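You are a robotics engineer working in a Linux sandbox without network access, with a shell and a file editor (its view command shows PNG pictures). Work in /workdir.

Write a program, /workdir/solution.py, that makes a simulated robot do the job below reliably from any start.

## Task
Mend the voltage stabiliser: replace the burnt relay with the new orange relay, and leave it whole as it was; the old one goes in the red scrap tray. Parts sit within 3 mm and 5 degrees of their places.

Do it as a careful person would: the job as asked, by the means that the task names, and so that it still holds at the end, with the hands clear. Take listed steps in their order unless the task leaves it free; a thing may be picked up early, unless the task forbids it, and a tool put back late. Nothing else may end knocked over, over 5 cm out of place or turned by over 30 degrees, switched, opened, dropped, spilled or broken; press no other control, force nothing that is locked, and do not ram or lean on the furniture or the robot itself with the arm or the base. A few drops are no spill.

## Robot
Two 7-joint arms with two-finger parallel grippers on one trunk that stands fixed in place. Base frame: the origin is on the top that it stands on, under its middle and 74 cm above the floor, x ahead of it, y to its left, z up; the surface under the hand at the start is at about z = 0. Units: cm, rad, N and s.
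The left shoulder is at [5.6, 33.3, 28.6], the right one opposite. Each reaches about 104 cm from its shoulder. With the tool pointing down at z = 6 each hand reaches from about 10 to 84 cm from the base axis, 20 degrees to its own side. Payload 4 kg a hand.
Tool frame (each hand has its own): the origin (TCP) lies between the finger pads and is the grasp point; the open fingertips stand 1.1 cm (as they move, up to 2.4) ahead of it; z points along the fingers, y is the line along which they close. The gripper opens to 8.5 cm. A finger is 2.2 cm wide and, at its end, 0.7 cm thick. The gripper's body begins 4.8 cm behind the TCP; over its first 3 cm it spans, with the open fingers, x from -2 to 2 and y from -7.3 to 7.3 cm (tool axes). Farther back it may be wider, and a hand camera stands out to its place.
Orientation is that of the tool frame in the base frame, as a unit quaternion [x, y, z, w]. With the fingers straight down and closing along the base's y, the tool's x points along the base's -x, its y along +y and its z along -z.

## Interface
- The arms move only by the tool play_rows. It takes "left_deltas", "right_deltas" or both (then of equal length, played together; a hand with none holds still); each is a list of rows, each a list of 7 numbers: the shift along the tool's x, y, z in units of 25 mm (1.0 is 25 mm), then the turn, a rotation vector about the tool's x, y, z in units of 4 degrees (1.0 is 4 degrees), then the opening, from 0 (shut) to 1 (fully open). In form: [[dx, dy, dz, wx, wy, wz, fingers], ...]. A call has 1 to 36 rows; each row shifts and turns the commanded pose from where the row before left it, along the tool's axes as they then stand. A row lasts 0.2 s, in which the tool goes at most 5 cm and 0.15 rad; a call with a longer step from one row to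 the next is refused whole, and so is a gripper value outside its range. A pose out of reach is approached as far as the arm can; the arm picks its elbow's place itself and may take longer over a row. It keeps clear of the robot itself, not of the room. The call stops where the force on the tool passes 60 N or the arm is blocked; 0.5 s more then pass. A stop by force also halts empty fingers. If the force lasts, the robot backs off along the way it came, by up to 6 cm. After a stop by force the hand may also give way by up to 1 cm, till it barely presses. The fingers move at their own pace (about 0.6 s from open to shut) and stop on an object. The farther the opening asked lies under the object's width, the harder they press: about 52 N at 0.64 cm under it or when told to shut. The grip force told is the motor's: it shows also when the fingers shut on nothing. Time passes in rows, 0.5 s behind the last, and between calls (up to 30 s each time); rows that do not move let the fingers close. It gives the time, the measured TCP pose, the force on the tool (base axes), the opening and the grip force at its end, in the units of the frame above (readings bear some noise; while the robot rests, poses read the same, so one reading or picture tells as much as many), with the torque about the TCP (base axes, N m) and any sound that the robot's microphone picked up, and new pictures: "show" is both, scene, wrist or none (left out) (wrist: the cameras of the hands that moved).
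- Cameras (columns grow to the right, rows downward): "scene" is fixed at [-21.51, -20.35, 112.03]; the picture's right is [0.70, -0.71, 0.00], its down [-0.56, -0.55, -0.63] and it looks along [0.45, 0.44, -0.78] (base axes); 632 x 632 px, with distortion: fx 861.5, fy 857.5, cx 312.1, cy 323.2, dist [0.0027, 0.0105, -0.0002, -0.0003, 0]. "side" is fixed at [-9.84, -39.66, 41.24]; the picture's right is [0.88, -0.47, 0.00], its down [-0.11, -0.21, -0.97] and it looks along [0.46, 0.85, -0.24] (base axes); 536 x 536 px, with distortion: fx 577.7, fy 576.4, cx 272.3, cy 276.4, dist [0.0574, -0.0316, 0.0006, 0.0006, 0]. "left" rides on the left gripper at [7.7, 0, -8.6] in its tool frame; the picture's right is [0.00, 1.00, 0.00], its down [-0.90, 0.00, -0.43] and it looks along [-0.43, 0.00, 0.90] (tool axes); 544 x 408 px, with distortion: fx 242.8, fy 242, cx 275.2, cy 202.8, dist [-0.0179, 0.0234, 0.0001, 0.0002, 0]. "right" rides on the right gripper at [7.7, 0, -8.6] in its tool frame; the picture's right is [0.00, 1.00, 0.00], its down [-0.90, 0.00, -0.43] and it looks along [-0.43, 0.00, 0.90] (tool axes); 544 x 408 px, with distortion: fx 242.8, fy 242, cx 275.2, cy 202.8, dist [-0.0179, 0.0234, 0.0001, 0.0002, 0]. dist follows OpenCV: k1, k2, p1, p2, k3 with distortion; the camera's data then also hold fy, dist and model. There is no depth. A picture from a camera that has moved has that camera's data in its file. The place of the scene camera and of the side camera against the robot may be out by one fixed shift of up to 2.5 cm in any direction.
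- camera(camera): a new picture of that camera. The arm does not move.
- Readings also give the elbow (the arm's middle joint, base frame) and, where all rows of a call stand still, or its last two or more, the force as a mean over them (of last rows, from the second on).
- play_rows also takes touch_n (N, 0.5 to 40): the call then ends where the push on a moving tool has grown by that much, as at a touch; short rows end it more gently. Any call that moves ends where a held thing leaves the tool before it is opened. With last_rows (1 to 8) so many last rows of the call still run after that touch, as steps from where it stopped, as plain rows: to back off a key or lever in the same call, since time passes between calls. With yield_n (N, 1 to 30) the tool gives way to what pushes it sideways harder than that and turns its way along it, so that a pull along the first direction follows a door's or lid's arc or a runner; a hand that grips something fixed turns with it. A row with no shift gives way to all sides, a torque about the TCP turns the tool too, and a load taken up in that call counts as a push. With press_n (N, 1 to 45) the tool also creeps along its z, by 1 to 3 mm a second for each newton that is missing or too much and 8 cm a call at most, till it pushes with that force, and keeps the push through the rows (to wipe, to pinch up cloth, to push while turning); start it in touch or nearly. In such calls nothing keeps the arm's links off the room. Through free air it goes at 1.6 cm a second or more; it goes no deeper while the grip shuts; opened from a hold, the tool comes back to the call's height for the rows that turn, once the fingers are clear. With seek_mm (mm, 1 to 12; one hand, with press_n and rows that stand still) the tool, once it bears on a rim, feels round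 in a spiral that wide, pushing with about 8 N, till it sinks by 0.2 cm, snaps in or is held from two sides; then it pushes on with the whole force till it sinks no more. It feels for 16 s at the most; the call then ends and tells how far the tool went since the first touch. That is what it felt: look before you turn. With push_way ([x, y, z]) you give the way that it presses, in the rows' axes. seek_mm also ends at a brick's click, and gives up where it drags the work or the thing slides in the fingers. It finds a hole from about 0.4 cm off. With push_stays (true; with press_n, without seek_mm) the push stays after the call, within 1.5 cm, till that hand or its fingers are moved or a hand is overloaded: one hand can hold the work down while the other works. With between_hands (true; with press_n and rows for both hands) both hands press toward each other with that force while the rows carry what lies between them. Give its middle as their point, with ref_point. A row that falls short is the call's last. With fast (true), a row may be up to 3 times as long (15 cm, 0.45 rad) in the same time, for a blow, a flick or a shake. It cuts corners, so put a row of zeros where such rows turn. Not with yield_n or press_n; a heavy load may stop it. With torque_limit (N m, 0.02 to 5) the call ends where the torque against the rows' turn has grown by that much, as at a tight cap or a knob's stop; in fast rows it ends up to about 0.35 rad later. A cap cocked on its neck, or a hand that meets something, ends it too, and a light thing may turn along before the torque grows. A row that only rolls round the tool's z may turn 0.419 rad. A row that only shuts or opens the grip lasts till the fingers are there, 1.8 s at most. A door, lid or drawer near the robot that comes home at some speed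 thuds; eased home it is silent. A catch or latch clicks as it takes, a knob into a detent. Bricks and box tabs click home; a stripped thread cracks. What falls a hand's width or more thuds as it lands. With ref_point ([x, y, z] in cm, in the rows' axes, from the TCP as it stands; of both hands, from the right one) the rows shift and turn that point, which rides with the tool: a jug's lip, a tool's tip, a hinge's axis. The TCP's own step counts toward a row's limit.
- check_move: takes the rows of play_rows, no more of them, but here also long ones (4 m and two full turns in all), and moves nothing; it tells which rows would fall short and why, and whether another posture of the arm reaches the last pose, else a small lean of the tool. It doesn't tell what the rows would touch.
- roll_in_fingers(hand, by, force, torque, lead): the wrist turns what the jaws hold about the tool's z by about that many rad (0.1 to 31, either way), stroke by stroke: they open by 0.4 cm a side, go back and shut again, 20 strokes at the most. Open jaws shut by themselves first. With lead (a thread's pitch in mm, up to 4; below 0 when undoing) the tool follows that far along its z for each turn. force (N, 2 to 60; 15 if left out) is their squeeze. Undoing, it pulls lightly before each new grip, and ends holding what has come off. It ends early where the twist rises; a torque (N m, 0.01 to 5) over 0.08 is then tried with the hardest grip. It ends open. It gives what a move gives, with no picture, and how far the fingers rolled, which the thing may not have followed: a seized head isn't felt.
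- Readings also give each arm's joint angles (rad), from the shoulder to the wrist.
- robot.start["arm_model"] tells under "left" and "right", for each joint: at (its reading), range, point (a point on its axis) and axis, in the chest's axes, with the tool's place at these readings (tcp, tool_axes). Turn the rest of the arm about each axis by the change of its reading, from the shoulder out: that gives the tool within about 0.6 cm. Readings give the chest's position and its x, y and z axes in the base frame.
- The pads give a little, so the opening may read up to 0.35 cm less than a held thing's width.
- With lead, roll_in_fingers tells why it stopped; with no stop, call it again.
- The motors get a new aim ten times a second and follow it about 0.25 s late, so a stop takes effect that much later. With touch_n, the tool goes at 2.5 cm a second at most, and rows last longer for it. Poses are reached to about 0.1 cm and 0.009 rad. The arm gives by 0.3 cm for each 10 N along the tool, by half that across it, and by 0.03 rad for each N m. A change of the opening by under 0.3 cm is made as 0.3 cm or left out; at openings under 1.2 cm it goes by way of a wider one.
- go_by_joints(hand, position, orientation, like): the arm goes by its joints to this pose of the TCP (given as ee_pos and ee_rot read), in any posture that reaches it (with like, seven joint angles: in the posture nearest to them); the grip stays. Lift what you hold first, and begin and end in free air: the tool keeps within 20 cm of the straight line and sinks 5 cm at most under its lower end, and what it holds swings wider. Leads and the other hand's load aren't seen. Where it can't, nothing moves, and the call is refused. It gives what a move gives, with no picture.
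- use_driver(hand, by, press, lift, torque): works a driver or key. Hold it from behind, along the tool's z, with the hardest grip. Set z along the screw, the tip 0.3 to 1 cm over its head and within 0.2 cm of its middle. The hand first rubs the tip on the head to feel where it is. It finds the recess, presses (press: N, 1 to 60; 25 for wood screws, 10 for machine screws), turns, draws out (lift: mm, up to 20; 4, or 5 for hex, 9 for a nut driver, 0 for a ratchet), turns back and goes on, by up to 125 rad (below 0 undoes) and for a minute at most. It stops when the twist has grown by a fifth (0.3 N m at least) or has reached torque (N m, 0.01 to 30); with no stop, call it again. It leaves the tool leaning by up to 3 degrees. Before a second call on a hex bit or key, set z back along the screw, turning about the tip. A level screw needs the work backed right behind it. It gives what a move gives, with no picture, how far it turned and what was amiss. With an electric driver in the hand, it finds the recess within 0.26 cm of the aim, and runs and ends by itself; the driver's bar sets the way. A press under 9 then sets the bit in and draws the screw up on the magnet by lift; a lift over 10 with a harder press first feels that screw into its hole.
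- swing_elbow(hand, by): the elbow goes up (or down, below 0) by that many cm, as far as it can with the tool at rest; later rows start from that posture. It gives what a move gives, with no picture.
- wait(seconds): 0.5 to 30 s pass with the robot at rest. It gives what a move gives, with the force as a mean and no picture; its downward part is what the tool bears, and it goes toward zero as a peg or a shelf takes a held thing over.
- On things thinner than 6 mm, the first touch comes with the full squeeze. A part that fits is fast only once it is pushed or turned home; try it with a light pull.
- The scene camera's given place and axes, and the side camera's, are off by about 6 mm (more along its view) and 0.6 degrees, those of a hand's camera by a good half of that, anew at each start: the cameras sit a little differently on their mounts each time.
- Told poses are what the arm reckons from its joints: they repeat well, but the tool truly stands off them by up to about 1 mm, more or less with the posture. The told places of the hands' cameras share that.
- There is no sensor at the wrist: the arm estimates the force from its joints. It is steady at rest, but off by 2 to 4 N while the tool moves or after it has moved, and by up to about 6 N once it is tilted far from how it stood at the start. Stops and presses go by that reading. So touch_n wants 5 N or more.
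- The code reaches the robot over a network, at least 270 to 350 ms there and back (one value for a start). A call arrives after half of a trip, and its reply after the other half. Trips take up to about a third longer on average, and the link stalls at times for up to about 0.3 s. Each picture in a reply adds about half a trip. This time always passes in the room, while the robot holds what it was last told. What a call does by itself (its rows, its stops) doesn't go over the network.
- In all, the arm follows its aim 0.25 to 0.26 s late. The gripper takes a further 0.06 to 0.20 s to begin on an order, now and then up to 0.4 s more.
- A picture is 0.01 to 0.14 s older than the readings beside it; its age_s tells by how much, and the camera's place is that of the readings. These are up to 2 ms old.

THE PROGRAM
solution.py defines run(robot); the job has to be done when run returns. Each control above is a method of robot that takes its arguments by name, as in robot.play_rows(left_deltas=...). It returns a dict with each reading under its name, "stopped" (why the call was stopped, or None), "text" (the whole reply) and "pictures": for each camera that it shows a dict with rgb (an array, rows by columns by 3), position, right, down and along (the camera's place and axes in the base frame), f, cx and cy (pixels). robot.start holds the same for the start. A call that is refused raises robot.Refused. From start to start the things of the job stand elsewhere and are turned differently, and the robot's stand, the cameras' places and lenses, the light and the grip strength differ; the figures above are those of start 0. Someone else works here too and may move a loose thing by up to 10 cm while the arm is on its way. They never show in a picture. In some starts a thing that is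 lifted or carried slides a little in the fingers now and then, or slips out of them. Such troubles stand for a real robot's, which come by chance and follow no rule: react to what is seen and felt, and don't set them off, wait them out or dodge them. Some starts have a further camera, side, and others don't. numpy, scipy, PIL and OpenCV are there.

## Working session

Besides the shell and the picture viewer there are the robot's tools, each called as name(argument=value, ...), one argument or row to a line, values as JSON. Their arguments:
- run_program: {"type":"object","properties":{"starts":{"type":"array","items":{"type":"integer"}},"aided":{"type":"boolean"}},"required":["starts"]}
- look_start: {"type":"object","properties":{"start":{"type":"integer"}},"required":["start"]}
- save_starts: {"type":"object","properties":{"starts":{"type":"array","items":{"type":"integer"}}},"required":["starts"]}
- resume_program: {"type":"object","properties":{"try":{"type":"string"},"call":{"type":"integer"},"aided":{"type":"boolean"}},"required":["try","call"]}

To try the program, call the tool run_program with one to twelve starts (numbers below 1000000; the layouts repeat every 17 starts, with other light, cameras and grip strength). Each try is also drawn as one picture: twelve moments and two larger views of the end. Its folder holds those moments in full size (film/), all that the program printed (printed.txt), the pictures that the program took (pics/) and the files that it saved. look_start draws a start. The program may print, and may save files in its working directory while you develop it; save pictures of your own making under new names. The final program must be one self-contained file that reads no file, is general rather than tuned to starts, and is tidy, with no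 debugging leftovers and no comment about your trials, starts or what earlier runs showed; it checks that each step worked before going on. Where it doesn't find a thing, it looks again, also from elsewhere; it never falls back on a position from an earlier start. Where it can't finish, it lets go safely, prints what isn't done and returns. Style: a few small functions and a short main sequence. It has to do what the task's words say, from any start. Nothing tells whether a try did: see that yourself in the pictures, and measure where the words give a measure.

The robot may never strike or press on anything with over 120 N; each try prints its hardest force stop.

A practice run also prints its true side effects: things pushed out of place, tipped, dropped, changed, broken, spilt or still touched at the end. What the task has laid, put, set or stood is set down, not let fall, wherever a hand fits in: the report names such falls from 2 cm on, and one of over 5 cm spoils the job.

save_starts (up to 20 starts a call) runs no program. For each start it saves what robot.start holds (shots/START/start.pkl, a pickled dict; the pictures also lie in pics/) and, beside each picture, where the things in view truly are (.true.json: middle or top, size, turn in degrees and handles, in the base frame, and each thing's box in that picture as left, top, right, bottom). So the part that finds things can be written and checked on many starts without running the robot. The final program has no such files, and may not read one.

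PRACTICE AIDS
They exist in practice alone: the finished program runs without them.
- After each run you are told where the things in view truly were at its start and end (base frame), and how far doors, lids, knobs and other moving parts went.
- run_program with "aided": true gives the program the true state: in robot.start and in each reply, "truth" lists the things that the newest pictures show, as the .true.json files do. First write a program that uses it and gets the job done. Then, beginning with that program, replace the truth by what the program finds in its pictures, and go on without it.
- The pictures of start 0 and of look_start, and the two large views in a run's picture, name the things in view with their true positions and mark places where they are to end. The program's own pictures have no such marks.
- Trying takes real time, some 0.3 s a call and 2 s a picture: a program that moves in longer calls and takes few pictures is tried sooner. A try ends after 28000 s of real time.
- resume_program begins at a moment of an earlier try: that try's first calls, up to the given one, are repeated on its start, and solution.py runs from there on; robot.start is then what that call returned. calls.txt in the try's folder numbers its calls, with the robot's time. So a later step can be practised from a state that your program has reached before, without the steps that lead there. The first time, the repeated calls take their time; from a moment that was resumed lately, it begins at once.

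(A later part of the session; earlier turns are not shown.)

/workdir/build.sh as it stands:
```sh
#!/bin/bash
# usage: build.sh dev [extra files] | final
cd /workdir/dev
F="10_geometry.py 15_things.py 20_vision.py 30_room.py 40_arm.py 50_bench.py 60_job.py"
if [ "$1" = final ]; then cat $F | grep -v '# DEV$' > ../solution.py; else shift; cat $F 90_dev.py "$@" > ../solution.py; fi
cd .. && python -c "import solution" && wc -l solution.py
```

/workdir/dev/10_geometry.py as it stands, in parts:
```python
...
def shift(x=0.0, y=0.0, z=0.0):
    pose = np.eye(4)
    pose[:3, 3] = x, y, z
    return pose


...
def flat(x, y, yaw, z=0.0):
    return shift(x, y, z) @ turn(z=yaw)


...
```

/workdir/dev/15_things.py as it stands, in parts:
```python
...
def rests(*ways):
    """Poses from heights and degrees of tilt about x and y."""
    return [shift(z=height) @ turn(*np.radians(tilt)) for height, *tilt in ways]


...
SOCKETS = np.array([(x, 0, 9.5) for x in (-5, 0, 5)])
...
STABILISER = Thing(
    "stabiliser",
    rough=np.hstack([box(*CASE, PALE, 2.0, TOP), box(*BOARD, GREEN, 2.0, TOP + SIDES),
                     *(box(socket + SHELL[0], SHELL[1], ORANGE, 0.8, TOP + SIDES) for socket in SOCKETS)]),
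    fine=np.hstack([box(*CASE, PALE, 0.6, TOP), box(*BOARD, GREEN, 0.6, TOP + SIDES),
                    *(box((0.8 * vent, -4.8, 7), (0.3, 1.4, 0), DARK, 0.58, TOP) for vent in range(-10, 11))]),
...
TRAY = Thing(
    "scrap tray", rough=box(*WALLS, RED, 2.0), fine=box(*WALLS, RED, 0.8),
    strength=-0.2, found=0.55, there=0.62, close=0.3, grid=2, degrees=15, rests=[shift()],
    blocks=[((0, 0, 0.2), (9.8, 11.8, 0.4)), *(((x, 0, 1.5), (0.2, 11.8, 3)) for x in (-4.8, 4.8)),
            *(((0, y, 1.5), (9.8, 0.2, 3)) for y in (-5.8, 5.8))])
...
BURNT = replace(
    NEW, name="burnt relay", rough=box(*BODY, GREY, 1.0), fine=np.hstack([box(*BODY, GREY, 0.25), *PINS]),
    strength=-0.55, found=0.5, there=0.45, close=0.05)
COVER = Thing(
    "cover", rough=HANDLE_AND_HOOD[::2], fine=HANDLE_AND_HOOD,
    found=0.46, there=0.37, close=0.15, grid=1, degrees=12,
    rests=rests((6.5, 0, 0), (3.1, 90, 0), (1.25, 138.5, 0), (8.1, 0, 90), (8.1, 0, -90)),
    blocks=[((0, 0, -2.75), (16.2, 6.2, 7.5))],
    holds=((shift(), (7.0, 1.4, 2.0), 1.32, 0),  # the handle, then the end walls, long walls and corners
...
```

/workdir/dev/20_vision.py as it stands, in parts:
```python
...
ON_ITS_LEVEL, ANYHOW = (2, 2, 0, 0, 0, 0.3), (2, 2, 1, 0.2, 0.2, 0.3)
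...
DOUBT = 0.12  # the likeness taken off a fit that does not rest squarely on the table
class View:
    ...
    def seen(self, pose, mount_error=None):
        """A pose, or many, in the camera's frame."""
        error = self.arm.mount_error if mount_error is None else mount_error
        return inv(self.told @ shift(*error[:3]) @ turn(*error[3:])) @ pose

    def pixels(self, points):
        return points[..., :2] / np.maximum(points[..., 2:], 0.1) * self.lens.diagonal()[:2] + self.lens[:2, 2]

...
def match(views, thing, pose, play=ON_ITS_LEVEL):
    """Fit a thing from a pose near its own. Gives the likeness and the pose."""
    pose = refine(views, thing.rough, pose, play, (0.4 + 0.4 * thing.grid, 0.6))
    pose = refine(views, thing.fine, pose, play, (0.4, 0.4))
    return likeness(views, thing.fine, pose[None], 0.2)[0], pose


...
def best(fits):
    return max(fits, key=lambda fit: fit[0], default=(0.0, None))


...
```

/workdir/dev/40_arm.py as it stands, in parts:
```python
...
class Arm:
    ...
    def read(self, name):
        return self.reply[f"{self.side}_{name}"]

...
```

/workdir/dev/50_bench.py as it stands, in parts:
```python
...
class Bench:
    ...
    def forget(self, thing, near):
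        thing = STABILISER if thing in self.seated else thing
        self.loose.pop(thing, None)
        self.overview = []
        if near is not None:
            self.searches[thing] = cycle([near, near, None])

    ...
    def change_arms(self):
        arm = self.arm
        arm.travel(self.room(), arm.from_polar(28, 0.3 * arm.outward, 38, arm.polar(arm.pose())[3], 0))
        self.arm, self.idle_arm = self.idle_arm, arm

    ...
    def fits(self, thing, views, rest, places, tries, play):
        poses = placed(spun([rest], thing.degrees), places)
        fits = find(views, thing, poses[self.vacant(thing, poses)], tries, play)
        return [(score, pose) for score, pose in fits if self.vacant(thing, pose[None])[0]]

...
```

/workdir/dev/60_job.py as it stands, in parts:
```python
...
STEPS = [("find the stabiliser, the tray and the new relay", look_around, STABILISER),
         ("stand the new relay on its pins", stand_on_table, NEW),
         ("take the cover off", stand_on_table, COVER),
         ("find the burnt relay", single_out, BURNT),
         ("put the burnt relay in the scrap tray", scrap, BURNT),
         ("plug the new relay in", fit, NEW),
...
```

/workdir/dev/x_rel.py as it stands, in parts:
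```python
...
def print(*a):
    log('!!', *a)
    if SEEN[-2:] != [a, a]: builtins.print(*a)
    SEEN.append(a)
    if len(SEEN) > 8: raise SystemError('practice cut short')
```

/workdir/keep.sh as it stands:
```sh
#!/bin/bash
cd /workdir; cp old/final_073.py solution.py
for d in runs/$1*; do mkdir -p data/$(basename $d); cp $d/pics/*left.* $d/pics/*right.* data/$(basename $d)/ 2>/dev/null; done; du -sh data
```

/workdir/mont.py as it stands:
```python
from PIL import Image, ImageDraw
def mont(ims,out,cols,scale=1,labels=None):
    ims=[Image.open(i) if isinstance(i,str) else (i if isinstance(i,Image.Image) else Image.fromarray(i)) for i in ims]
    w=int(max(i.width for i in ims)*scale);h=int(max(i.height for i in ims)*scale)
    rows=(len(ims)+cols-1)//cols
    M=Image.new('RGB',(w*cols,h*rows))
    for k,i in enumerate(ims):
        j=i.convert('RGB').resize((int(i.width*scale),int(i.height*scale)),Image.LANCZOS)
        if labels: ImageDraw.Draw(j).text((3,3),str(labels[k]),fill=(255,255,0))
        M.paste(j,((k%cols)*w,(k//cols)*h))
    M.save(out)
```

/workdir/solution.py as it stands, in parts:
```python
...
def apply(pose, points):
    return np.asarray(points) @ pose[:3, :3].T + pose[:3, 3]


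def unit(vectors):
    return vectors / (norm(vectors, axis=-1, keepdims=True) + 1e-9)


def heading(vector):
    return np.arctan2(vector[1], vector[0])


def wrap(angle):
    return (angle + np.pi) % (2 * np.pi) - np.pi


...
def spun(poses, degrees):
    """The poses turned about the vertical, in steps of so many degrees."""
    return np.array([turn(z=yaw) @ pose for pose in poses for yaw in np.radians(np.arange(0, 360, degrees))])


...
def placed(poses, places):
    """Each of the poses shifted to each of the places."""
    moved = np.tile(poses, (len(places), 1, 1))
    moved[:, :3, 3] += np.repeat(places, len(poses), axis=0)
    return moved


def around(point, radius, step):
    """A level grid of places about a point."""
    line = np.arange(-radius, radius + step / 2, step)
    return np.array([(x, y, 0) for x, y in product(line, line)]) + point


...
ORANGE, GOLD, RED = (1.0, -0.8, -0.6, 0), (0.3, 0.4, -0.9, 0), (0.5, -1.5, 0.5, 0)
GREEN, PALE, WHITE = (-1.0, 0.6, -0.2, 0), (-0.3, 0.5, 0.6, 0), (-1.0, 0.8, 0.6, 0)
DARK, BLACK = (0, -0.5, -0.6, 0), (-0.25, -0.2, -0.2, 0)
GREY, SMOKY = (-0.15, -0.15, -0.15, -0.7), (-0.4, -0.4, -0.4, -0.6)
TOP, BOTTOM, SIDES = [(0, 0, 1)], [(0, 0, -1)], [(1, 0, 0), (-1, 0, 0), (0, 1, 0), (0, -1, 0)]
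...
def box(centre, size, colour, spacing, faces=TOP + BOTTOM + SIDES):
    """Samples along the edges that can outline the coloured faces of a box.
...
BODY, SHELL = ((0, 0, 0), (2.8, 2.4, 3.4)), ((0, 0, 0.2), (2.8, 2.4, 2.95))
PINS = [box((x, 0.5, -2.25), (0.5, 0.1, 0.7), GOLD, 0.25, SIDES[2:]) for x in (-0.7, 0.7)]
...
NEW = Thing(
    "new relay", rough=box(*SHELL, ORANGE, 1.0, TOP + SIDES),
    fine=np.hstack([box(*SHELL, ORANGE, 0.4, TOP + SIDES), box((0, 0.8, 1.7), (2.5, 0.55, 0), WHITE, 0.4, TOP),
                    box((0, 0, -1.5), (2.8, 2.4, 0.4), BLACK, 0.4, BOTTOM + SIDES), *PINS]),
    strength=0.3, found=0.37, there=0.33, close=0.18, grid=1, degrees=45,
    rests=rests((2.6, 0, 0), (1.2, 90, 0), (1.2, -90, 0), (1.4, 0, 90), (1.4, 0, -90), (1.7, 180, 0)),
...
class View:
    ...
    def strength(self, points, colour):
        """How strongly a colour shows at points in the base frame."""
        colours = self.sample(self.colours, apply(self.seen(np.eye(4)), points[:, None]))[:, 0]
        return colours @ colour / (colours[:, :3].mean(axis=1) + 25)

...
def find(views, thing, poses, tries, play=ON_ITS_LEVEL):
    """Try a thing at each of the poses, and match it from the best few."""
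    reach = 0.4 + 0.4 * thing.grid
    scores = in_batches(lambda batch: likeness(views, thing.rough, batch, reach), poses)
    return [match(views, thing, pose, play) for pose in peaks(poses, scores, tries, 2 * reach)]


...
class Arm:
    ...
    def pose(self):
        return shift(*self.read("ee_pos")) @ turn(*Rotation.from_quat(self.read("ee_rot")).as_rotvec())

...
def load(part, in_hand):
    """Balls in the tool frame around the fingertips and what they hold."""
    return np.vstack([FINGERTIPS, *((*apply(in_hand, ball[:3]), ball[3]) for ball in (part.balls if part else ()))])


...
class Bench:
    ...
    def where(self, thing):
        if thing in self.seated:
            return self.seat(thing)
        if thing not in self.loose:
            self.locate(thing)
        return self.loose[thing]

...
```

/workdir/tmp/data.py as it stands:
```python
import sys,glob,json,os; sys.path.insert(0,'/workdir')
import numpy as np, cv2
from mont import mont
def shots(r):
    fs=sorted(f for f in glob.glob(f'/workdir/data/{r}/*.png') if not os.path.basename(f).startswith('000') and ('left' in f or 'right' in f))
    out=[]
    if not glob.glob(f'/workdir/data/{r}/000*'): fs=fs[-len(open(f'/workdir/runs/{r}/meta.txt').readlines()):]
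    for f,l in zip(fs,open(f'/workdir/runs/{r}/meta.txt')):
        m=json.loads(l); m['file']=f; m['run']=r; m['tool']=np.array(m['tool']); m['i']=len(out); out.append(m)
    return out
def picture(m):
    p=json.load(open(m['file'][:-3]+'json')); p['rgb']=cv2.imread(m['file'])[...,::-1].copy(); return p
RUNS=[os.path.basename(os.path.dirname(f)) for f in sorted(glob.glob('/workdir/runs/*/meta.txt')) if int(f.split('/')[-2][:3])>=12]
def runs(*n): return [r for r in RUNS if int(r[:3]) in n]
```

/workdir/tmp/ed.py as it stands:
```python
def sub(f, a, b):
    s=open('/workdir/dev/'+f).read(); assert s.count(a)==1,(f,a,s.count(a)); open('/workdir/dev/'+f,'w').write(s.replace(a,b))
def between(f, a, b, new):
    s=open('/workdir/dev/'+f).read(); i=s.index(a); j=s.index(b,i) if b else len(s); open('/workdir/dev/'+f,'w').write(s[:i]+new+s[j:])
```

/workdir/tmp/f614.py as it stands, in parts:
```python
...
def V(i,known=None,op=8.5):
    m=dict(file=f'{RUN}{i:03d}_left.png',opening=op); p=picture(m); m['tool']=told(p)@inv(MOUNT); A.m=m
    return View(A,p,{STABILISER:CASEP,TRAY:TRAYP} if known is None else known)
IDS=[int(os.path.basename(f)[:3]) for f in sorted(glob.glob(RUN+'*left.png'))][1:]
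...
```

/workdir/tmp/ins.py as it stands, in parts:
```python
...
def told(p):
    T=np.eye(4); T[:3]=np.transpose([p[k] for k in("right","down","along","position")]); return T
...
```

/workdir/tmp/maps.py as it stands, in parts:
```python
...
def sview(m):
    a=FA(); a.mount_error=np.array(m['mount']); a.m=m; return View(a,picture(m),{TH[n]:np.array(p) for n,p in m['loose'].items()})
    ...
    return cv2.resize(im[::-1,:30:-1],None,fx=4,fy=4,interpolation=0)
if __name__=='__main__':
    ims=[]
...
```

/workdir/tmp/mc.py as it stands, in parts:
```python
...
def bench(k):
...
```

```bash
cd /workdir/tmp; diff ../solution.py ../old/final_073.py && echo same; cat > ins2.py <<'E'
from maps import *
from multiprocessing import Pool
import pickle,sys
O=pickle.load(open('ins.pkl','rb'))
def fine(base):
    return np.hstack([box(*SHELL, ORANGE, 0.4, TOP + SIDES), box((0, 0.8, 1.7), (2.5, 0.55, 0), WHITE, 0.4, TOP), box((0, 0, -1.5), (2.8, 2.4, 0.4), base, 0.4, BOTTOM + SIDES), *PINS])
VAR={'black':fine(BLACK),'smoky':fine(SMOKY)}
def tinted(views,pose):
    shape=NEW.rough; points=apply(pose,shape['point']+0.6*np.cross(shape['front'],shape['along']))
    hit,w=[],[]
    for v in views:
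        eye=v.told[:3,3]
        w.append(np.maximum((unit(eye-points)*(shape['front']@pose[:3,:3].T)).sum(1),0))
        hit.append(v.strength(points,np.array(ORANGE))>0.15)
    return np.average(hit,weights=w)
def one(a):
    (name,ms,c,yaw,tilt),var=a; views=[sview(m) for m in ms]; th=replace(NEW,fine=VAR[var]); out=[]
    for k,rest in enumerate(th.rests):
        for sc,P in find(views,th,placed(spun([rest],45),around((c[0]+.3,c[1]-.2,0),2,1)),8):
            e=norm(apply(P,(0,0,-.43))-c); dy=abs(np.degrees(wrap(2*(heading(P[:,0])-np.radians(yaw)))/2)); t=np.degrees(np.arccos(np.clip(P[2,2],-1,1)))
            ok=e<.5 and abs(t-tilt)<30 and (dy<12 or k in(3,4))
            out.append((k,sc,tinted(views,P),ok))
    return name,np.array(out)
if __name__=='__main__':
    with Pool(2) as p: RES={v:p.map(one,[(o,v) for o in O]) for v in VAR}
    pickle.dump(RES,open('ins2.pkl','wb'))
E
time timeout 570 python ins2.py; cat > ins3.py <<'E'
import pickle,numpy as np
RES=pickle.load(open('ins2.pkl','rb'))
for v,R in RES.items():
  for rare,w in ((.1,0),(.05,0),(.1,.5),(.05,.5),(.05,1),(0,1)):
    rows=[]
    for n,a in R:
        k,sc,t,ok=a.T; ok=ok>0
        if not ok.any(): continue
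        m=sc-rare*(k>2)+w*t
        i=np.where(ok,m,-9).argmax(); rows.append((m[i]-m[~ok].max(),sc[i],t[i],n))
    rows.sort(); mg=np.array([r[0] for r in rows])
    print(v,rare,w,len(rows),'wrong',(mg<0).sum(),'margins',np.percentile(mg,[0,5,25,50]).round(2),'scores',np.percentile([r[1] for r in rows],[0,5,25,50]).round(2),'614',[(round(float(r[0]),2),round(float(r[1]),2)) for r in rows if r[3][:4]=='614 '])
    print('     ',[(round(float(r[0]),2),r[3]) for r in rows[:6]])
E
python ins3.py
```

```text
same
black 0.1 0 110 wrong 13 margins [-0.13 -0.07  0.08  0.26] scores [0.16 0.34 0.46 0.75] 614 [(-0.1, 0.36), (-0.07, 0.34), (-0.03, 0.48), (-0.01, 0.44), (0.0, 0.5), (0.01, 0.53)]
      [(-0.13, '071_start9 67'), (-0.11, '068_start502'), (-0.11, '071_start11 91'), (-0.1, '614 (159, 163)'), (-0.08, '071_start0 56'), (-0.07, '614 (186, 189)')]
black 0.05 0 110 wrong 12 margins [-0.12 -0.05  0.08  0.26] scores [0.16 0.34 0.46 0.75] 614 [(-0.05, 0.34), (-0.05, 0.36), (-0.03, 0.48), (0.0, 0.5), (0.02, 0.44), (0.06, 0.53)]
      [(-0.12, '068_start502'), (-0.11, '071_start11 91'), (-0.08, '071_start0 56'), (-0.08, '071_start9 67'), (-0.07, '071_start11 97'), (-0.05, '614 (186, 189)')]
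black 0.1 0.5 110 wrong 12 margins [-0.12 -0.04  0.08  0.24] scores [0.16 0.34 0.46 0.75] 614 [(-0.04, 0.34), (0.03, 0.44), (0.04, 0.48), (0.05, 0.5), (0.07, 0.36), (0.14, 0.53)]
      [(-0.12, '071_start11 91'), (-0.1, '071_start9 67'), (-0.1, '068_start502'), (-0.09, '071_start0 56'), (-0.05, '071_start11 77'), (-0.05, '071_start11 97')]
black 0.05 0.5 110 wrong 12 margins [-0.12 -0.04  0.08  0.24] scores [0.16 0.34 0.46 0.75] 614 [(-0.04, 0.34), (0.03, 0.44), (0.04, 0.48), (0.05, 0.5), (0.09, 0.36), (0.19, 0.53)]
      [(-0.12, '071_start11 91'), (-0.1, '068_start502'), (-0.09, '071_start0 56'), (-0.05, '071_start9 67'), (-0.05, '071_start11 77'), (-0.05, '071_start11 97')]
black 0.05 1 110 wrong 25 margins [-0.14 -0.07  0.03  0.24] scores [0.16 0.34 0.45 0.75] 614 [(-0.02, 0.34), (0.03, 0.44), (0.12, 0.36), (0.13, 0.45), (0.13, 0.44), (0.31, 0.53)]
      [(-0.14, '072_start0 51'), (-0.12, '071_start11 91'), (-0.12, '071_start0 47'), (-0.11, '071_start0 56'), (-0.08, '071_start11 77'), (-0.07, '072_start0 45')]
black 0 1 110 wrong 27 margins [-0.19 -0.11  0.01  0.21] scores [0.09 0.33 0.45 0.76] 614 [(-0.02, 0.34), (0.03, 0.44), (0.12, 0.36), (0.13, 0.45), (0.13, 0.44), (0.34, 0.53)]
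      [(-0.19, '072_start0 51'), (-0.17, '071_start0 47'), (-0.12, '071_start11 91'), (-0.12, '072_start0 45'), (-0.12, '071_start0 39'), (-0.12, '072_start0 86')]
smoky 0.1 0 110 wrong 16 margins [-0.18 -0.08  0.07  0.23] scores [0.16 0.35 0.48 0.76] 614 [(-0.08, 0.39), (-0.03, 0.55), (-0.02, 0.49), (-0.01, 0.55), (-0.0, 0.46), (0.04, 0.57)]
      [(-0.18, '071_start9 67'), (-0.16, '071_start0 56'), (-0.15, '068_start502'), (-0.11, '071_start11 91'), (-0.09, '071_start11 97'), (-0.08, '071_start11 83')]
smoky 0.05 0 110 wrong 14 margins [-0.16 -0.07  0.08  0.22] scores [0.16 0.35 0.48 0.76] 614 [(-0.06, 0.39), (-0.02, 0.55), (-0.01, 0.55), (0.03, 0.49), (0.05, 0.46), (0.09, 0.57)]
      [(-0.16, '071_start0 56'), (-0.15, '068_start502'), (-0.13, '071_start9 67'), (-0.11, '071_start11 91'), (-0.09, '071_start11 97'), (-0.08, '071_start11 83')]
smoky 0.1 0.5 110 wrong 16 margins [-0.17 -0.08  0.07  0.21] scores [0.16 0.35 0.48 0.76] 614 [(-0.04, 0.39), (0.02, 0.48), (0.06, 0.55), (0.07, 0.55), (0.12, 0.46), (0.18, 0.57)]
      [(-0.17, '071_start0 56'), (-0.15, '071_start9 67'), (-0.14, '068_start502'), (-0.12, '071_start11 91'), (-0.08, '071_start11 83'), (-0.08, '071_start9 38')]
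smoky 0.05 0.5 110 wrong 17 margins [-0.17 -0.08  0.07  0.2 ] scores [0.16 0.35 0.48 0.76] 614 [(-0.04, 0.39), (0.02, 0.48), (0.06, 0.55), (0.07, 0.55), (0.12, 0.46), (0.23, 0.57)]
      [(-0.17, '071_start0 56'), (-0.14, '068_start502'), (-0.12, '071_start11 91'), (-0.1, '071_start9 67'), (-0.08, '071_start11 83'), (-0.08, '071_start9 38')]
smoky 0.05 1 110 wrong 28 margins [-0.19 -0.11 -0.    0.21] scores [0.16 0.35 0.48 0.76] 614 [(-0.02, 0.39), (0.02, 0.48), (0.02, 0.43), (0.15, 0.55), (0.18, 0.51), (0.37, 0.57)]
      [(-0.19, '071_start0 56'), (-0.16, '071_start9 38'), (-0.16, '071_start0 47'), (-0.14, '071_start0 39'), (-0.13, '071_start11 91'), (-0.11, '068_start502')]
smoky 0 1 110 wrong 29 margins [-0.21 -0.14 -0.    0.18] scores [0.09 0.34 0.48 0.77] 614 [(-0.02, 0.39), (0.02, 0.48), (0.02, 0.43), (0.15, 0.55), (0.18, 0.51), (0.42, 0.57)]
      [(-0.21, '071_start0 47'), (-0.19, '071_start0 39'), (-0.19, '071_start0 56'), (-0.16, '071_start9 38'), (-0.15, '072_start0 51'), (-0.15, '072_start11 48')]
real	2m6.035s
user	4m1.548s
sys	0m1.254s
```

```bash
cd /workdir/tmp; python - <<'E'
s=open('ins2.py').read()
a=s.index('def tinted'); b=s.index('def one')
s=s[:a]+'''SH=box(*SHELL, ORANGE, 0.4, TOP + SIDES)
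def tinted(views,pose,c):
    out=[]
    for v in views:
        if not hasattr(v,'st'):
            v.st=np.clip(v.colours@ORANGE/(v.colours[...,:3].mean(axis=2)+25),0.1,0.4)
            p=apply(v.seen(np.eye(4)),c); u=v.pixels(p); r=4.5/p[2]*v.lens[0,0]
            yy,xx=np.indices(v.st.shape); v.w=(np.hypot(xx-u[0],yy-u[1])<r)&np.isfinite(v.st)
        mask=np.zeros(v.st.shape,'uint8'); seen=v.seen(pose); points=apply(seen,SH['point'])
        facing=(points*(SH['front']@seen[:3,:3].T)).sum(1)<0
        for front in np.unique(SH['front'][facing],axis=0):
            cv2.fillConvexPoly(mask,cv2.convexHull(np.int32(np.round(v.pixels(points[(SH['front']==front).all(1)])))),1)
        out.append(np.nan_to_num(np.corrcoef(mask[v.w],v.st[v.w])[0,1]))
    return np.mean(out)
'''+s[b:]
s=s.replace('tinted(views,P),ok','tinted(views,P,np.array(c)),ok')
open('ins2.py','w').write(s)
s=open('ins3.py').read().replace('((.1,0),(.05,0),(.1,.5),(.05,.5),(.05,1),(0,1))','((.1,0),(.05,.5),(.05,1),(.1,1),(0,1),(.1,2))')
open('ins3.py','w').write(s)
E
timeout 570 python ins2.py 2>&1 | tail -3; python ins3.py
```

```text
  c /= stddev[:, None]
numpy/lib/_function_base_impl.py:3066: RuntimeWarning: invalid value encountered in divide
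  c /= stddev[None, :]
black 0.1 0 110 wrong 13 margins [-0.13 -0.07  0.08  0.26] scores [0.16 0.34 0.46 0.75] 614 [(-0.1, 0.36), (-0.07, 0.34), (-0.03, 0.48), (-0.01, 0.44), (0.0, 0.5), (0.01, 0.53)]
      [(-0.13, '071_start9 67'), (-0.11, '068_start502'), (-0.11, '071_start11 91'), (-0.1, '614 (159, 163)'), (-0.08, '071_start0 56'), (-0.07, '614 (186, 189)')]
black 0.05 0.5 110 wrong 11 margins [-0.11 -0.05  0.11  0.28] scores [0.16 0.34 0.46 0.75] 614 [(-0.05, 0.34), (0.01, 0.36), (0.01, 0.48), (0.02, 0.44), (0.02, 0.5), (0.2, 0.53)]
      [(-0.11, '071_start9 67'), (-0.11, '071_start11 91'), (-0.09, '068_start502'), (-0.08, '071_start0 56'), (-0.07, '071_start11 97'), (-0.05, '614 (186, 189)')]
black 0.05 1 110 wrong 10 margins [-0.13 -0.05  0.14  0.31] scores [0.16 0.34 0.46 0.75] 614 [(-0.05, 0.34), (0.02, 0.44), (0.03, 0.48), (0.03, 0.5), (0.06, 0.36), (0.33, 0.53)]
      [(-0.13, '071_start9 67'), (-0.1, '071_start11 91'), (-0.08, '071_start0 56'), (-0.07, '068_start502'), (-0.07, '071_start11 97'), (-0.05, '614 (186, 189)')]
black 0.1 1 110 wrong 10 margins [-0.18 -0.05  0.14  0.32] scores [0.16 0.34 0.46 0.75] 614 [(-0.05, 0.34), (0.01, 0.36), (0.02, 0.44), (0.03, 0.48), (0.03, 0.5), (0.28, 0.53)]
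      [(-0.18, '071_start9 67'), (-0.1, '071_start11 91'), (-0.08, '068_start502'), (-0.08, '071_start0 56'), (-0.07, '071_start11 97'), (-0.05, '614 (186, 189)')]
black 0 1 110 wrong 10 margins [-0.11 -0.05  0.13  0.26] scores [0.16 0.34 0.46 0.75] 614 [(-0.05, 0.34), (0.02, 0.44), (0.03, 0.48), (0.03, 0.5), (0.11, 0.36), (0.34, 0.53)]
      [(-0.11, '071_start0 56'), (-0.1, '071_start11 91'), (-0.09, '071_start9 67'), (-0.07, '068_start502'), (-0.07, '071_start11 97'), (-0.05, '614 (186, 189)')]
black 0.1 2 110 wrong 10 margins [-0.22 -0.06  0.15  0.34] scores [0.16 0.34 0.46 0.75] 614 [(-0.06, 0.34), (0.02, 0.44), (0.05, 0.5), (0.07, 0.48), (0.12, 0.36), (0.55, 0.53)]
      [(-0.22, '071_start9 67'), (-0.1, '071_start11 91'), (-0.09, '068_start502'), (-0.07, '071_start0 56'), (-0.07, '071_start11 97'), (-0.06, '072_start11 55')]
smoky 0.1 0 110 wrong 16 margins [-0.18 -0.08  0.07  0.23] scores [0.16 0.35 0.48 0.76] 614 [(-0.08, 0.39), (-0.03, 0.55), (-0.02, 0.49), (-0.01, 0.55), (-0.0, 0.46), (0.04, 0.57)]
      [(-0.18, '071_start9 67'), (-0.16, '071_start0 56'), (-0.15, '068_start502'), (-0.11, '071_start11 91'), (-0.09, '071_start11 97'), (-0.08, '071_start11 83')]
smoky 0.05 0.5 110 wrong 12 margins [-0.16 -0.07  0.1   0.24] scores [0.16 0.35 0.48 0.76] 614 [(-0.05, 0.39), (-0.0, 0.55), (0.0, 0.55), (0.03, 0.49), (0.1, 0.46), (0.22, 0.57)]
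      [(-0.16, '071_start0 56'), (-0.15, '071_start9 67'), (-0.13, '068_start502'), (-0.11, '071_start11 91'), (-0.09, '071_start11 97'), (-0.08, '071_start11 83')]
smoky 0.05 1 110 wrong 11 margins [-0.18 -0.07  0.1   0.27] scores [0.16 0.35 0.48 0.76] 614 [(-0.05, 0.39), (0.01, 0.55), (0.02, 0.49), (0.02, 0.55), (0.15, 0.46), (0.36, 0.57)]
      [(-0.18, '071_start9 67'), (-0.16, '071_start0 56'), (-0.11, '068_start502'), (-0.1, '071_start11 91'), (-0.09, '071_start11 97'), (-0.08, '071_start11 83')]
smoky 0.1 1 110 wrong 11 margins [-0.23 -0.07  0.1   0.28] scores [0.16 0.35 0.48 0.76] 614 [(-0.05, 0.39), (0.01, 0.55), (0.02, 0.49), (0.02, 0.55), (0.1, 0.46), (0.31, 0.57)]
      [(-0.23, '071_start9 67'), (-0.16, '071_start0 56'), (-0.11, '068_start502'), (-0.1, '071_start11 91'), (-0.09, '071_start11 97'), (-0.08, '071_start11 83')]
smoky 0 1 110 wrong 12 margins [-0.16 -0.07  0.09  0.24] scores [0.16 0.35 0.48 0.76] 614 [(-0.05, 0.39), (0.01, 0.55), (0.02, 0.49), (0.02, 0.55), (0.16, 0.46), (0.37, 0.57)]
      [(-0.16, '071_start0 56'), (-0.14, '071_start9 67'), (-0.12, '071_start11 91'), (-0.11, '071_start11 97'), (-0.11, '068_start502'), (-0.08, '071_start11 83')]
smoky 0.1 2 110 wrong 11 margins [-0.28 -0.08  0.11  0.31] scores [0.16 0.35 0.48 0.76] 614 [(-0.05, 0.39), (0.0, 0.48), (0.04, 0.55), (0.05, 0.55), (0.2, 0.46), (0.57, 0.57)]
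      [(-0.28, '071_start9 67'), (-0.15, '071_start0 56'), (-0.12, '068_start502'), (-0.09, '071_start11 97'), (-0.09, '071_start11 91'), (-0.08, '071_start11 83')]
```

```bash
cd /workdir/tmp; python - <<'E'
import pickle,numpy as np
RES=pickle.load(open('ins2.pkl','rb'))
for v,R in RES.items():
    up,oth=[],[]
    for n,a in R:
        k,sc,t,ok=a.T
        d=(round(float(sc[k==5].max()-(sc-.1*(k>2))[k<5].max()),2),round(float(sc[k==5].max()),2),n[-12:],int(ok.any()))
        (up if n[:4]=='614 ' else oth).append(d)
    print(v,'UP',sorted(up)); print('   other',sorted(oth)[::-1][:14])
print([ (n,round(float(a[:,1].max()),2)) for n,a in RES['black'] if not a[:,3].any()])
E
```

```text
black UP [(0.0, 0.36, '4 (159, 163)', 1), (0.08, 0.39, '4 (186, 189)', 1), (0.09, 0.44, '4 (145, 149)', 1), (0.11, 0.51, '4 (192, 196)', 1), (0.11, 0.53, '4 (179, 182)', 1), (0.18, 0.5, '4 (152, 156)', 1)]
   other [(0.0, 0.0, '068_start507', 0), (0.0, 0.0, '066_start405', 0), (-0.01, 0.02, '073_start608', 0), (-0.05, 0.14, '2_start11 96', 0), (-0.06, 0.06, '067_start421', 0), (-0.07, 0.09, '068_start506', 1), (-0.08, 0.09, '2_start11 89', 0), (-0.09, 0.28, '71_start0 79', 0), (-0.1, 0.26, '71_start0 63', 0), (-0.11, 0.23, '1_start11 58', 0), (-0.12, 0.23, '72_start0 35', 0), (-0.12, 0.2, '71_start0 45', 0), (-0.12, 0.17, '71_start0 47', 1), (-0.16, 0.23, '71_start0 54', 0)]
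smoky UP [(0.08, 0.45, '4 (186, 189)', 1), (0.08, 0.49, '4 (145, 149)', 1), (0.1, 0.46, '4 (159, 163)', 1), (0.1, 0.57, '4 (192, 196)', 1), (0.14, 0.57, '4 (179, 182)', 1), (0.24, 0.57, '4 (152, 156)', 1)]
   other [(-0.0, 0.03, '073_start608', 0), (0.0, 0.0, '068_start507', 0), (0.0, 0.0, '066_start405', 0), (-0.02, 0.15, '2_start11 89', 0), (-0.03, 0.17, '2_start11 96', 0), (-0.07, 0.25, '71_start0 45', 0), (-0.07, 0.2, '71_start0 47', 1), (-0.07, 0.07, '067_start421', 0), (-0.1, 0.08, '068_start506', 1), (-0.11, 0.27, '1_start11 58', 0), (-0.13, 0.3, '72_start0 35', 0), (-0.14, 0.27, '71_start0 54', 0), (-0.15, 0.3, '71_start0 79', 0), (-0.15, 0.3, '71_start0 63', 0)]
[('066_start405', 0.0), ('067_start421', 0.12), ('068_start507', 0.0), ('073_start608', 0.04), ('071_start0 45', 0.32), ('071_start0 54', 0.4), ('071_start0 63', 0.37), ('071_start0 70', 0.32), ('071_start0 79', 0.37), ('071_start11 46', 0.4), ('071_start11 52', 0.42), ('071_start11 58', 0.37), ('071_start11 63', 0.47), ('071_start11 71', 0.46), ('072_start0 35', 0.45), ('072_start11 89', 0.18), ('072_start11 96', 0.24)]
```

```bash
cd /workdir; python - <<'E'
import glob
from mont import mont
fs=sorted(glob.glob('data/074_start617/*left.png')); print(len(fs))
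fs=fs[38:73]
mont(fs,'tmp/m.png',7,0.41,[f[-12:-9] for f in fs])
E
```

```text
74
```

View /workdir/tmp/m.png

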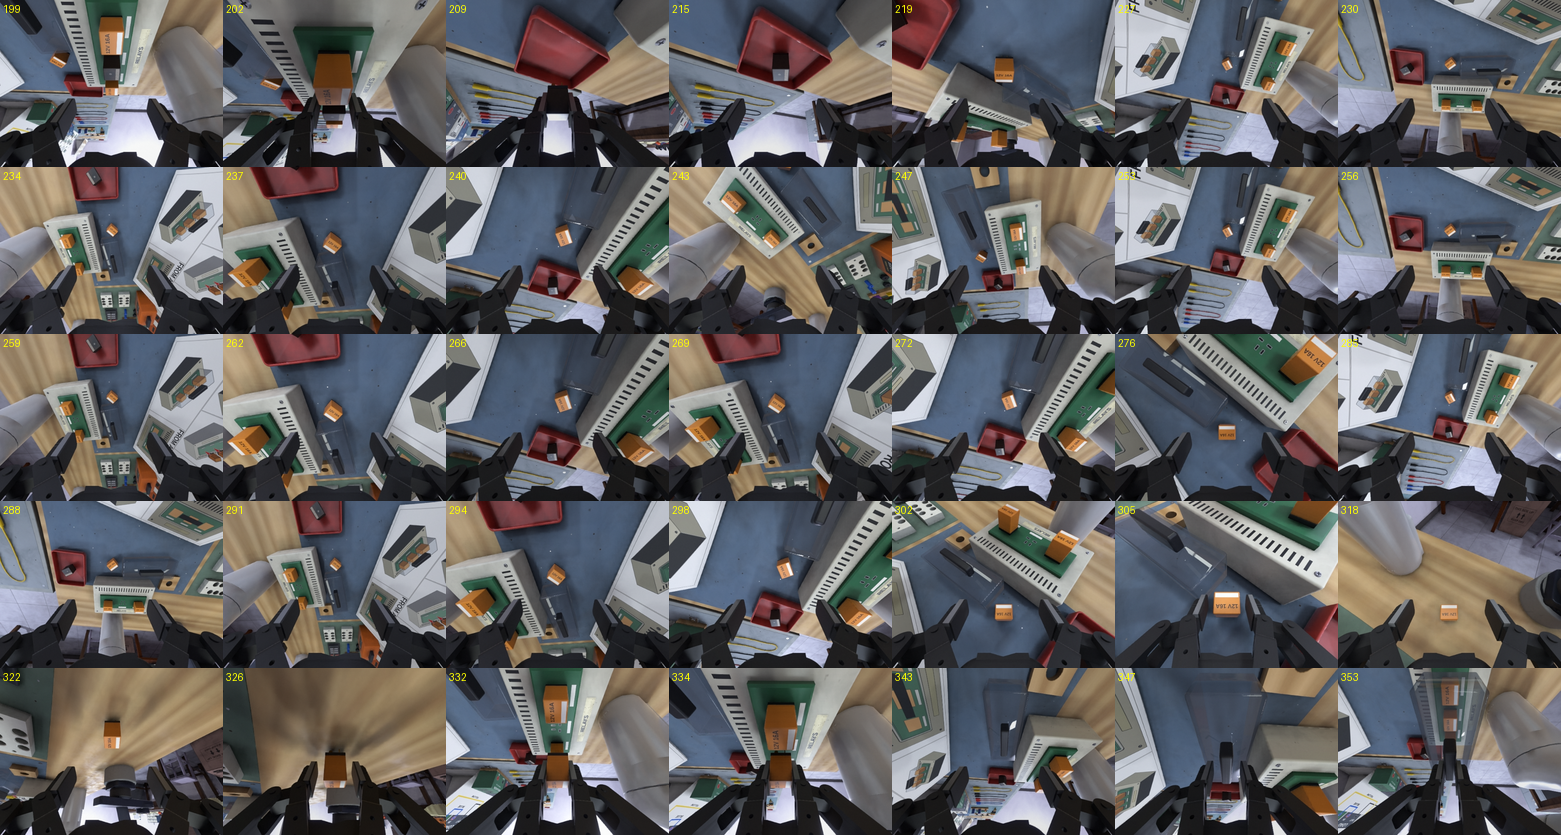

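```bash
cd /workdir/tmp; python - <<'E'
from ed import *
between('50_bench.py','        for index, rest in enumerate(thing.rests):','        return best(fits)','''        for rest in thing.rests:
            rarity = 0.1 * abs(rest[2, 0])  # a relay seldom lies on a narrow side
            for place, play, doubt in ((below, ON_ITS_LEVEL, 0.0), ((guess - rest)[:3, 3], ANYHOW, DOUBT)):
                fits += [(score - doubt - rarity, pose)
                         for score, pose in self.fits(thing, views, rest, around(place, 2, 1), 8, play)]
''')
E
cat > g614.py <<'E'
from f614 import *
def fine(base):
    return np.hstack([box(*SHELL, ORANGE, 0.4, TOP + SIDES), box((0, 0.8, 1.7), (2.5, 0.55, 0), WHITE, 0.4, TOP), box((0, 0, -1.5), (2.8, 2.4, 0.4), base, 0.4, BOTTOM + SIDES), *PINS])
P=flat(31.3,25,np.radians(-145))@NEW.rests[5]
vs=[V(i) for i in IDS if 135<=i<=199]
for base in (BLACK,(-.3,-.25,-.25,-.25),(-.2,-.2,-.45,0),SMOKY):
    print(base,np.array([match([v],replace(NEW,fine=fine(base)),P)[0] for v in vs]))
E
python g614.py; cat ../dev/x_504.py ../dev/x_res.py
```

```text
(-0.25, -0.2, -0.2, 0) [0.58 0.41 0.15 0.18 0.71 0.74 0.22 0.45 0.41 0.61 0.41 0.17 0.34 0.72 0.18 0.76 0.79 0.16 0.62]
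(-0.3, -0.25, -0.25, -0.25) [0.68 0.46 0.18 0.25 0.77 0.77 0.25 0.52 0.46 0.7  0.45 0.19 0.39 0.77 0.17 0.82 0.8  0.2  0.65]
(-0.2, -0.2, -0.45, 0) [0.56 0.36 0.15 0.18 0.69 0.73 0.24 0.44 0.42 0.6  0.36 0.17 0.33 0.71 0.2  0.74 0.77 0.16 0.63]
(-0.4, -0.4, -0.4, -0.6) [0.73 0.47 0.22 0.31 0.79 0.79 0.28 0.55 0.49 0.75 0.47 0.21 0.43 0.79 0.24 0.84 0.81 0.22 0.67]


def _mid(bench, work):
    bench.change_arms(); bench.where(STABILISER); bench.where(TRAY)
    bench.seated = set(); bench.seats[NEW] = shift(*SOCKETS[1]); bench.loose[BURNT] = flat(23.6, 44.9, np.pi, 3.0)
    bench.note(COVER, flat(31.9, 30, np.radians(74), 6.5)); bench.arm.mishaps.append(shift(20, 20, 18))
    bench.forget(NEW, flat(10, 20, 0, 16))
STEPS[:] = [("mid", _mid, STABILISER), *STEPS[-2:]]


import pickle
_run1 = run
def run(robot):
    if 'arm_model' not in robot.start: robot.start['arm_model'] = pickle.load(open('/workdir/shots/5/start.pkl', 'rb'))['arm_model']
    _run1(robot)
```

```bash
cd /workdir; cat > dev/x_614.py <<'E'


def _mid(bench, work):
    bench.change_arms(); bench.where(STABILISER); bench.where(TRAY)
    bench.seated = set(); bench.seats[NEW] = shift(*SOCKETS[1]); bench.loose[BURNT] = flat(28.3, 40, np.pi, 3.0)
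    bench.where(COVER); bench.arm.mishaps.append(shift(30, 22, 16))
    bench.forget(NEW, flat(30, 22, 0, 16))
STEPS[:] = [("mid", _mid, STABILISER), *STEPS[-2:]]
E
./build.sh dev x_res.py x_614.py
```

```text
1292 solution.py
```

resume_program(
  try="074_start614",
  call=106,
  aided=true,
)

```text
start 614: the program ran to its end; ended at 2145 s after 690 calls; force stops 0; side effects: none; picture: runs/075_start614/film.png
truly, at the start (base frame, cm): voltage stabiliser middle [21.8, 20.2, 3.9], turned -96.0 degrees; orange relay middle [22.4, 25.2, 9.1], turned 84.0 degrees; orange relay middle [21.2, 15.3, 9.1], turned 84.0 degrees; orange relay middle [39.3, 32.8, 1.2], turned -31.0 degrees; clear cover middle [21.8, 20.2, 10.8], turned -96.0 degrees; burnt relay middle [21.8, 20.2, 9.1], turned 84.0 degrees; red scrap tray top [28.3, 40.0, 0.4], turned 90.0 degrees; relay block middle [26.8, 4.0, 0.8], turned -90.0 degrees; orange pack cover middle [46.3, -15.5, 6.6], turned -90.0 degrees; leaflet middle [58.4, 20.1, 13.3], turned -98.0 degrees; cell holder middle [36.3, -15.5, 0.9], turned -90.0 degrees; yellow banana plug middle [40.7, 58.2, 0.6], turned 90.0 degrees; yellow banana plug middle [40.7, 63.4, 0.6], turned 90.0 degrees; cell holder middle [26.8, -15.5, 0.9], turned -90.0 degrees; black banana plug middle [40.7, 70.2, 0.6], turned 90.0 degrees; yellow banana lead middle [28.5, 60.8, 0.3]
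truly, at the end (base frame, cm): voltage stabiliser middle [21.8, 20.2, 3.9], turned -96.0 degrees; orange relay middle [22.4, 25.2, 9.1], turned 84.0 degrees; orange relay middle [21.2, 15.3, 9.1], turned 84.0 degrees; orange relay middle [31.4, 25.0, 2.2], turned -146.0 degrees; clear cover middle [21.8, 20.2, 10.8], turned 83.0 degrees; burnt relay middle [28.7, 40.1, 2.6], turned 120.0 degrees; red scrap tray top [28.6, 40.0, 0.4], turned 90.0 degrees; relay block middle [26.8, 4.0, 0.8], turned -90.0 degrees; teal cell middle [31.6, -45.8, 3.8], turned -60.0 degrees; teal cell middle [27.0, -45.8, 3.8], turned 160.0 degrees; teal cell middle [31.6, -50.0, 3.8], turned 80.0 degrees; teal cell middle [27.0, -50.0, 3.8], turned 90.0 degrees; red scrap tray middle [28.6, 40.0, 1.5], turned -90.0 degrees; teal cell middle [31.6, -54.2, 3.8], turned 10.0 degrees; blue spacer middle [37.3, -32.5, 1.5], turned 90.0 degrees; fuse block middle [39.8, -38.7, 0.7], turned -90.0 degrees
Trouble: the new relay was not found.
Trouble: the new relay was not found.
Trouble: the new relay did not go between the fingers.
Trouble: the new relay was not found.
Trouble: the new relay was not found.
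Trouble: the new relay did not go between the fingers.
Trouble: the new relay was not found.
Trouble: the new relay was not found.
Trouble: the new relay is not properly between the fingers.
Trouble: the new relay was not found.
Trouble: the new relay was not found.
Trouble: the new relay did not go between the fingers.
Trouble: the new relay was not found.
Trouble: the new relay was not found.
Trouble: the new relay did not go between the fingers.
Trouble: the new relay is not where it was.
Trouble: the new relay was not found.
Trouble: the new relay was not found.
Trouble: the new relay did not go between the fingers.
Trouble: the new relay is not properly between the fingers.
Not done: plug the new relay in.
```

```bash
cd /workdir; ./keep.sh 075; sed -n '/== fit new/,$p' runs/075_start614/log.txt | sed 's/new relay //; s/  */ /g' | cut -c1-135 | grep -v "guess" | head -70
```

```text
975M	data
== fit t 418.1 cpu 65
inspect #16 0.23 [28.93 36.57 1.2 ] err [-2.39 12. -1. ] yaw -45.3 tilt 90/180
inspect #18 0.3 [32.96 36.01 1.4 ] err [ 1.99 11.01 -0.8 ] yaw -35.7 tilt 90/180
inspect #20 0.19 [32.46 33.43 1.7 ] err [ 1.06 8.43 -0.07] yaw 54.9 tilt 180/180
!! Trouble: the was not found.
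inspect #25 0.25 [27.73 36.1 1.6 ] err [-3.68 10.67 -0.6 ] yaw 144.3 tilt 90/180
inspect #27 0.21 [33.21 33.48 1.7 ] err [ 1.81 8.48 -0.07] yaw -120.1 tilt 180/180
inspect #29 0.31 [32.98 36.61 1.2 ] err [ 2.01 11.61 -1. ] yaw -125.5 tilt 90/180
!! Trouble: the was not found.
inspect #36 0.53 [31.29 25.07 1.7 ] err [-0.11 0.07 -0.07] yaw -0.9 tilt 180/180
 grip? 44.2 [26.92 -0.28 2.88 0.88 -0.61] skew 0.0 2.4 [37.7 12.86 2.08] [37.55 -0.57 2.08 1.88 0.96]
check #37 0.61 [31.23 24.84 1.7 ] err [-0.17 -0.16 -0.07] yaw 1.0 tilt 180/180
!! Trouble: the did not go between the fingers.
inspect #42 0.26 [32.93 33.65 1.7 ] err [ 1.53 8.65 -0.07] yaw -32.4 tilt 180/180
inspect #44 0.21 [25.53 27.55 15.31] err [-5.94 2.15 12.99] yaw 139.0 tilt 73/180
inspect #46 0.23 [26.42 36.02 1.6 ] err [-4.98 10.59 -0.6 ] yaw 144.6 tilt 90/180
!! Trouble: the was not found.
inspect #51 0.23 [32.95 33.65 1.7 ] err [ 1.55 8.65 -0.07] yaw -31.0 tilt 180/180
inspect #53 0.26 [25.79 28.12 16.16] err [-5.6 3.55 13.97] yaw 143.2 tilt 92/180
inspect #55 0.26 [28.37 35.98 1.2 ] err [-3.03 10.55 -1. ] yaw 145.0 tilt 90/180
!! Trouble: the was not found.
inspect #62 0.48 [31.25 25.11 1.7 ] err [-0.15 0.11 -0.07] yaw -0.0 tilt 180/180
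inspect #64 0.23 [27.84 36.21 3. ] err [-3.56 11.21 0.37] yaw -34.7 tilt 0/180
inspect #66 0.21 [44.47 -9.22 1.2 ] err [ 12.78 -33.9 -1. ] yaw 6.4 tilt 90/180
 grip? 56.3 [26.98 -0.31 2.88 -0.4 -0.52] skew 0.25 2.8 [37.69 12.86 1.77] [37.56 -0.57 1.77 1.88 1.05]
check #67 0.74 [31.19 25.12 1.7 ] err [-0.21 0.12 -0.07] yaw -0.6 tilt 180/180
!! Trouble: the did not go between the fingers.
inspect #72 0.26 [32.96 33.64 1.7 ] err [ 1.56 8.64 -0.07] yaw -32.9 tilt 180/180
inspect #74 0.14 [25.59 28.14 16.52] err [-5.83 2.71 14.29] yaw 143.3 tilt 86/180
inspect #76 0.29 [32.57 36.54 1.7 ] err [ 1.17 11.54 -0.07] yaw 145.2 tilt 180/180
!! Trouble: the was not found.
inspect #81 0.24 [32.9 33.65 1.7 ] err [ 1.5 8.65 -0.07] yaw -33.3 tilt 180/180
inspect #83 0.22 [33.44 36.33 1.2 ] err [ 2.02 11.76 -1. ] yaw 148.0 tilt 90/180
inspect #85 0.2 [31.64 35.2 1.6 ] err [ 0.58 9.92 -0.6 ] yaw -164.1 tilt 90/180
!! Trouble: the was not found.
inspect #92 0.44 [31.3 25.09 1.7 ] err [-0.1 0.09 -0.07] yaw -0.6 tilt 180/180
inspect #94 0.27 [28.04 36.11 1.6 ] err [-3.36 10.68 -0.6 ] yaw 144.9 tilt 90/180
inspect #96 0.28 [33.16 36.31 1.8 ] err [ 2.19 11.36 -0.4 ] yaw 152.3 tilt 90/180
 grip? 62.3 [27.05 -0.3 2.91 0.4 -0.52] skew 0.5 2.4 [37.69 12.83 1.99] [37.56 -0.57 1.99 1.88 1.05]
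check #97 0.88 [31.19 24.96 1.7 ] err [-0.21 -0.04 -0.07] yaw 0.2 tilt 180/180
confirm #98 0.69 [31.19 24.96 1.7 ] err [-0.21 -0.04 -0.07] yaw 0.2 tilt 180/180
!! Trouble: the is not properly between the fingers.
inspect #103 0.24 [32.9 33.65 1.7 ] err [ 1.5 8.65 -0.07] yaw -33.3 tilt 180/180
inspect #105 0.27 [28.08 36.11 1.6 ] err [-3.32 10.68 -0.6 ] yaw 144.9 tilt 90/180
inspect #107 0.16 [25.72 29.35 15.87] err [-5.67 4.26 14.09] yaw -35.5 tilt 168/180
!! Trouble: the was not found.
inspect #112 0.26 [33. 33.69 1.7 ] err [ 1.6 8.69 -0.07] yaw -31.5 tilt 180/180
inspect #114 0.3 [32.54 36.45 1.7 ] err [ 1.14 11.45 -0.07] yaw 144.1 tilt 180/180
inspect #116 0.27 [28.11 36.14 2.6 ] err [-3.29 11.14 -0.03] yaw -34.9 tilt 0/180
!! Trouble: the was not found.
 TIGHT [ 0. 0. 0. 0. 0. 0. 0. 0. 1.11 19.77 477.62 477.62]
 TIGHT [474.26 20.22 0. 0. 0. 0. 0. 0. 0. 0. 0. 0. ]
inspect #123 0.57 [31.27 25.05 1.7 ] err [-0.13 0.05 -0.07] yaw -2.7 tilt 180/180
 grip? 76.7 [26.93 -0.29 2.88 0.85 -0.61] skew 0.0 2.4 [37.7 12.86 2.08] [37.55 -0.57 2.08 1.88 0.96]
check #124 0.59 [31.21 24.76 1.7 ] err [-0.19 -0.24 -0.07] yaw -0.2 tilt 180/180
!! Trouble: the did not go between the fingers.
inspect #129 0.23 [32.95 33.66 1.7 ] err [ 1.55 8.66 -0.07] yaw -31.5 tilt 180/180
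inspect #131 0.16 [29.27 25.96 1.2 ] err [-1.84 0.65 -1. ] yaw -172.5 tilt 90/180
inspect #133 0.33 [32.95 36.06 1.2 ] err [ 1.98 11.05 -1. ] yaw 53.5 tilt 90/180
!! Trouble: the was not found.
inspect #138 0.23 [32.97 33.65 1.7 ] err [ 1.57 8.65 -0.07] yaw -32.1 tilt 180/180
inspect #140 0.14 [25.11 27.55 14.4 ] err [-6.23 2.98 12.23] yaw -42.3 tilt 93/180
inspect #142 0.32 [32.94 36.1 1.4 ] err [ 1.97 11.1 -0.8 ] yaw 144.7 tilt 90/180
!! Trouble: the was not found.
inspect #149 0.45 [31.29 25.01 1.7 ] err [-0.11 0.01 -0.07] yaw -1.5 tilt 180/180
inspect #151 0.28 [29.11 36.05 1.6 ] err [-2.3 10.62 -0.6 ] yaw -35.2 tilt 90/180
inspect #153 0.39 [33.02 36.23 1.6 ] err [ 2.05 11.23 -0.6 ] yaw 54.2 tilt 90/180
 grip? 79.4 [27.12 -0.32 2.85 -0.42 -0.61] skew 0.25 2.8 [37.7 12.88 1.86] [37.55 -0.57 1.86 1.88 0.96]
check #154 0.73 [31.16 25.05 1.7 ] err [-0.24 0.05 -0.07] yaw -1.3 tilt 180/180
!! Trouble: the did not go between the fingers.
```

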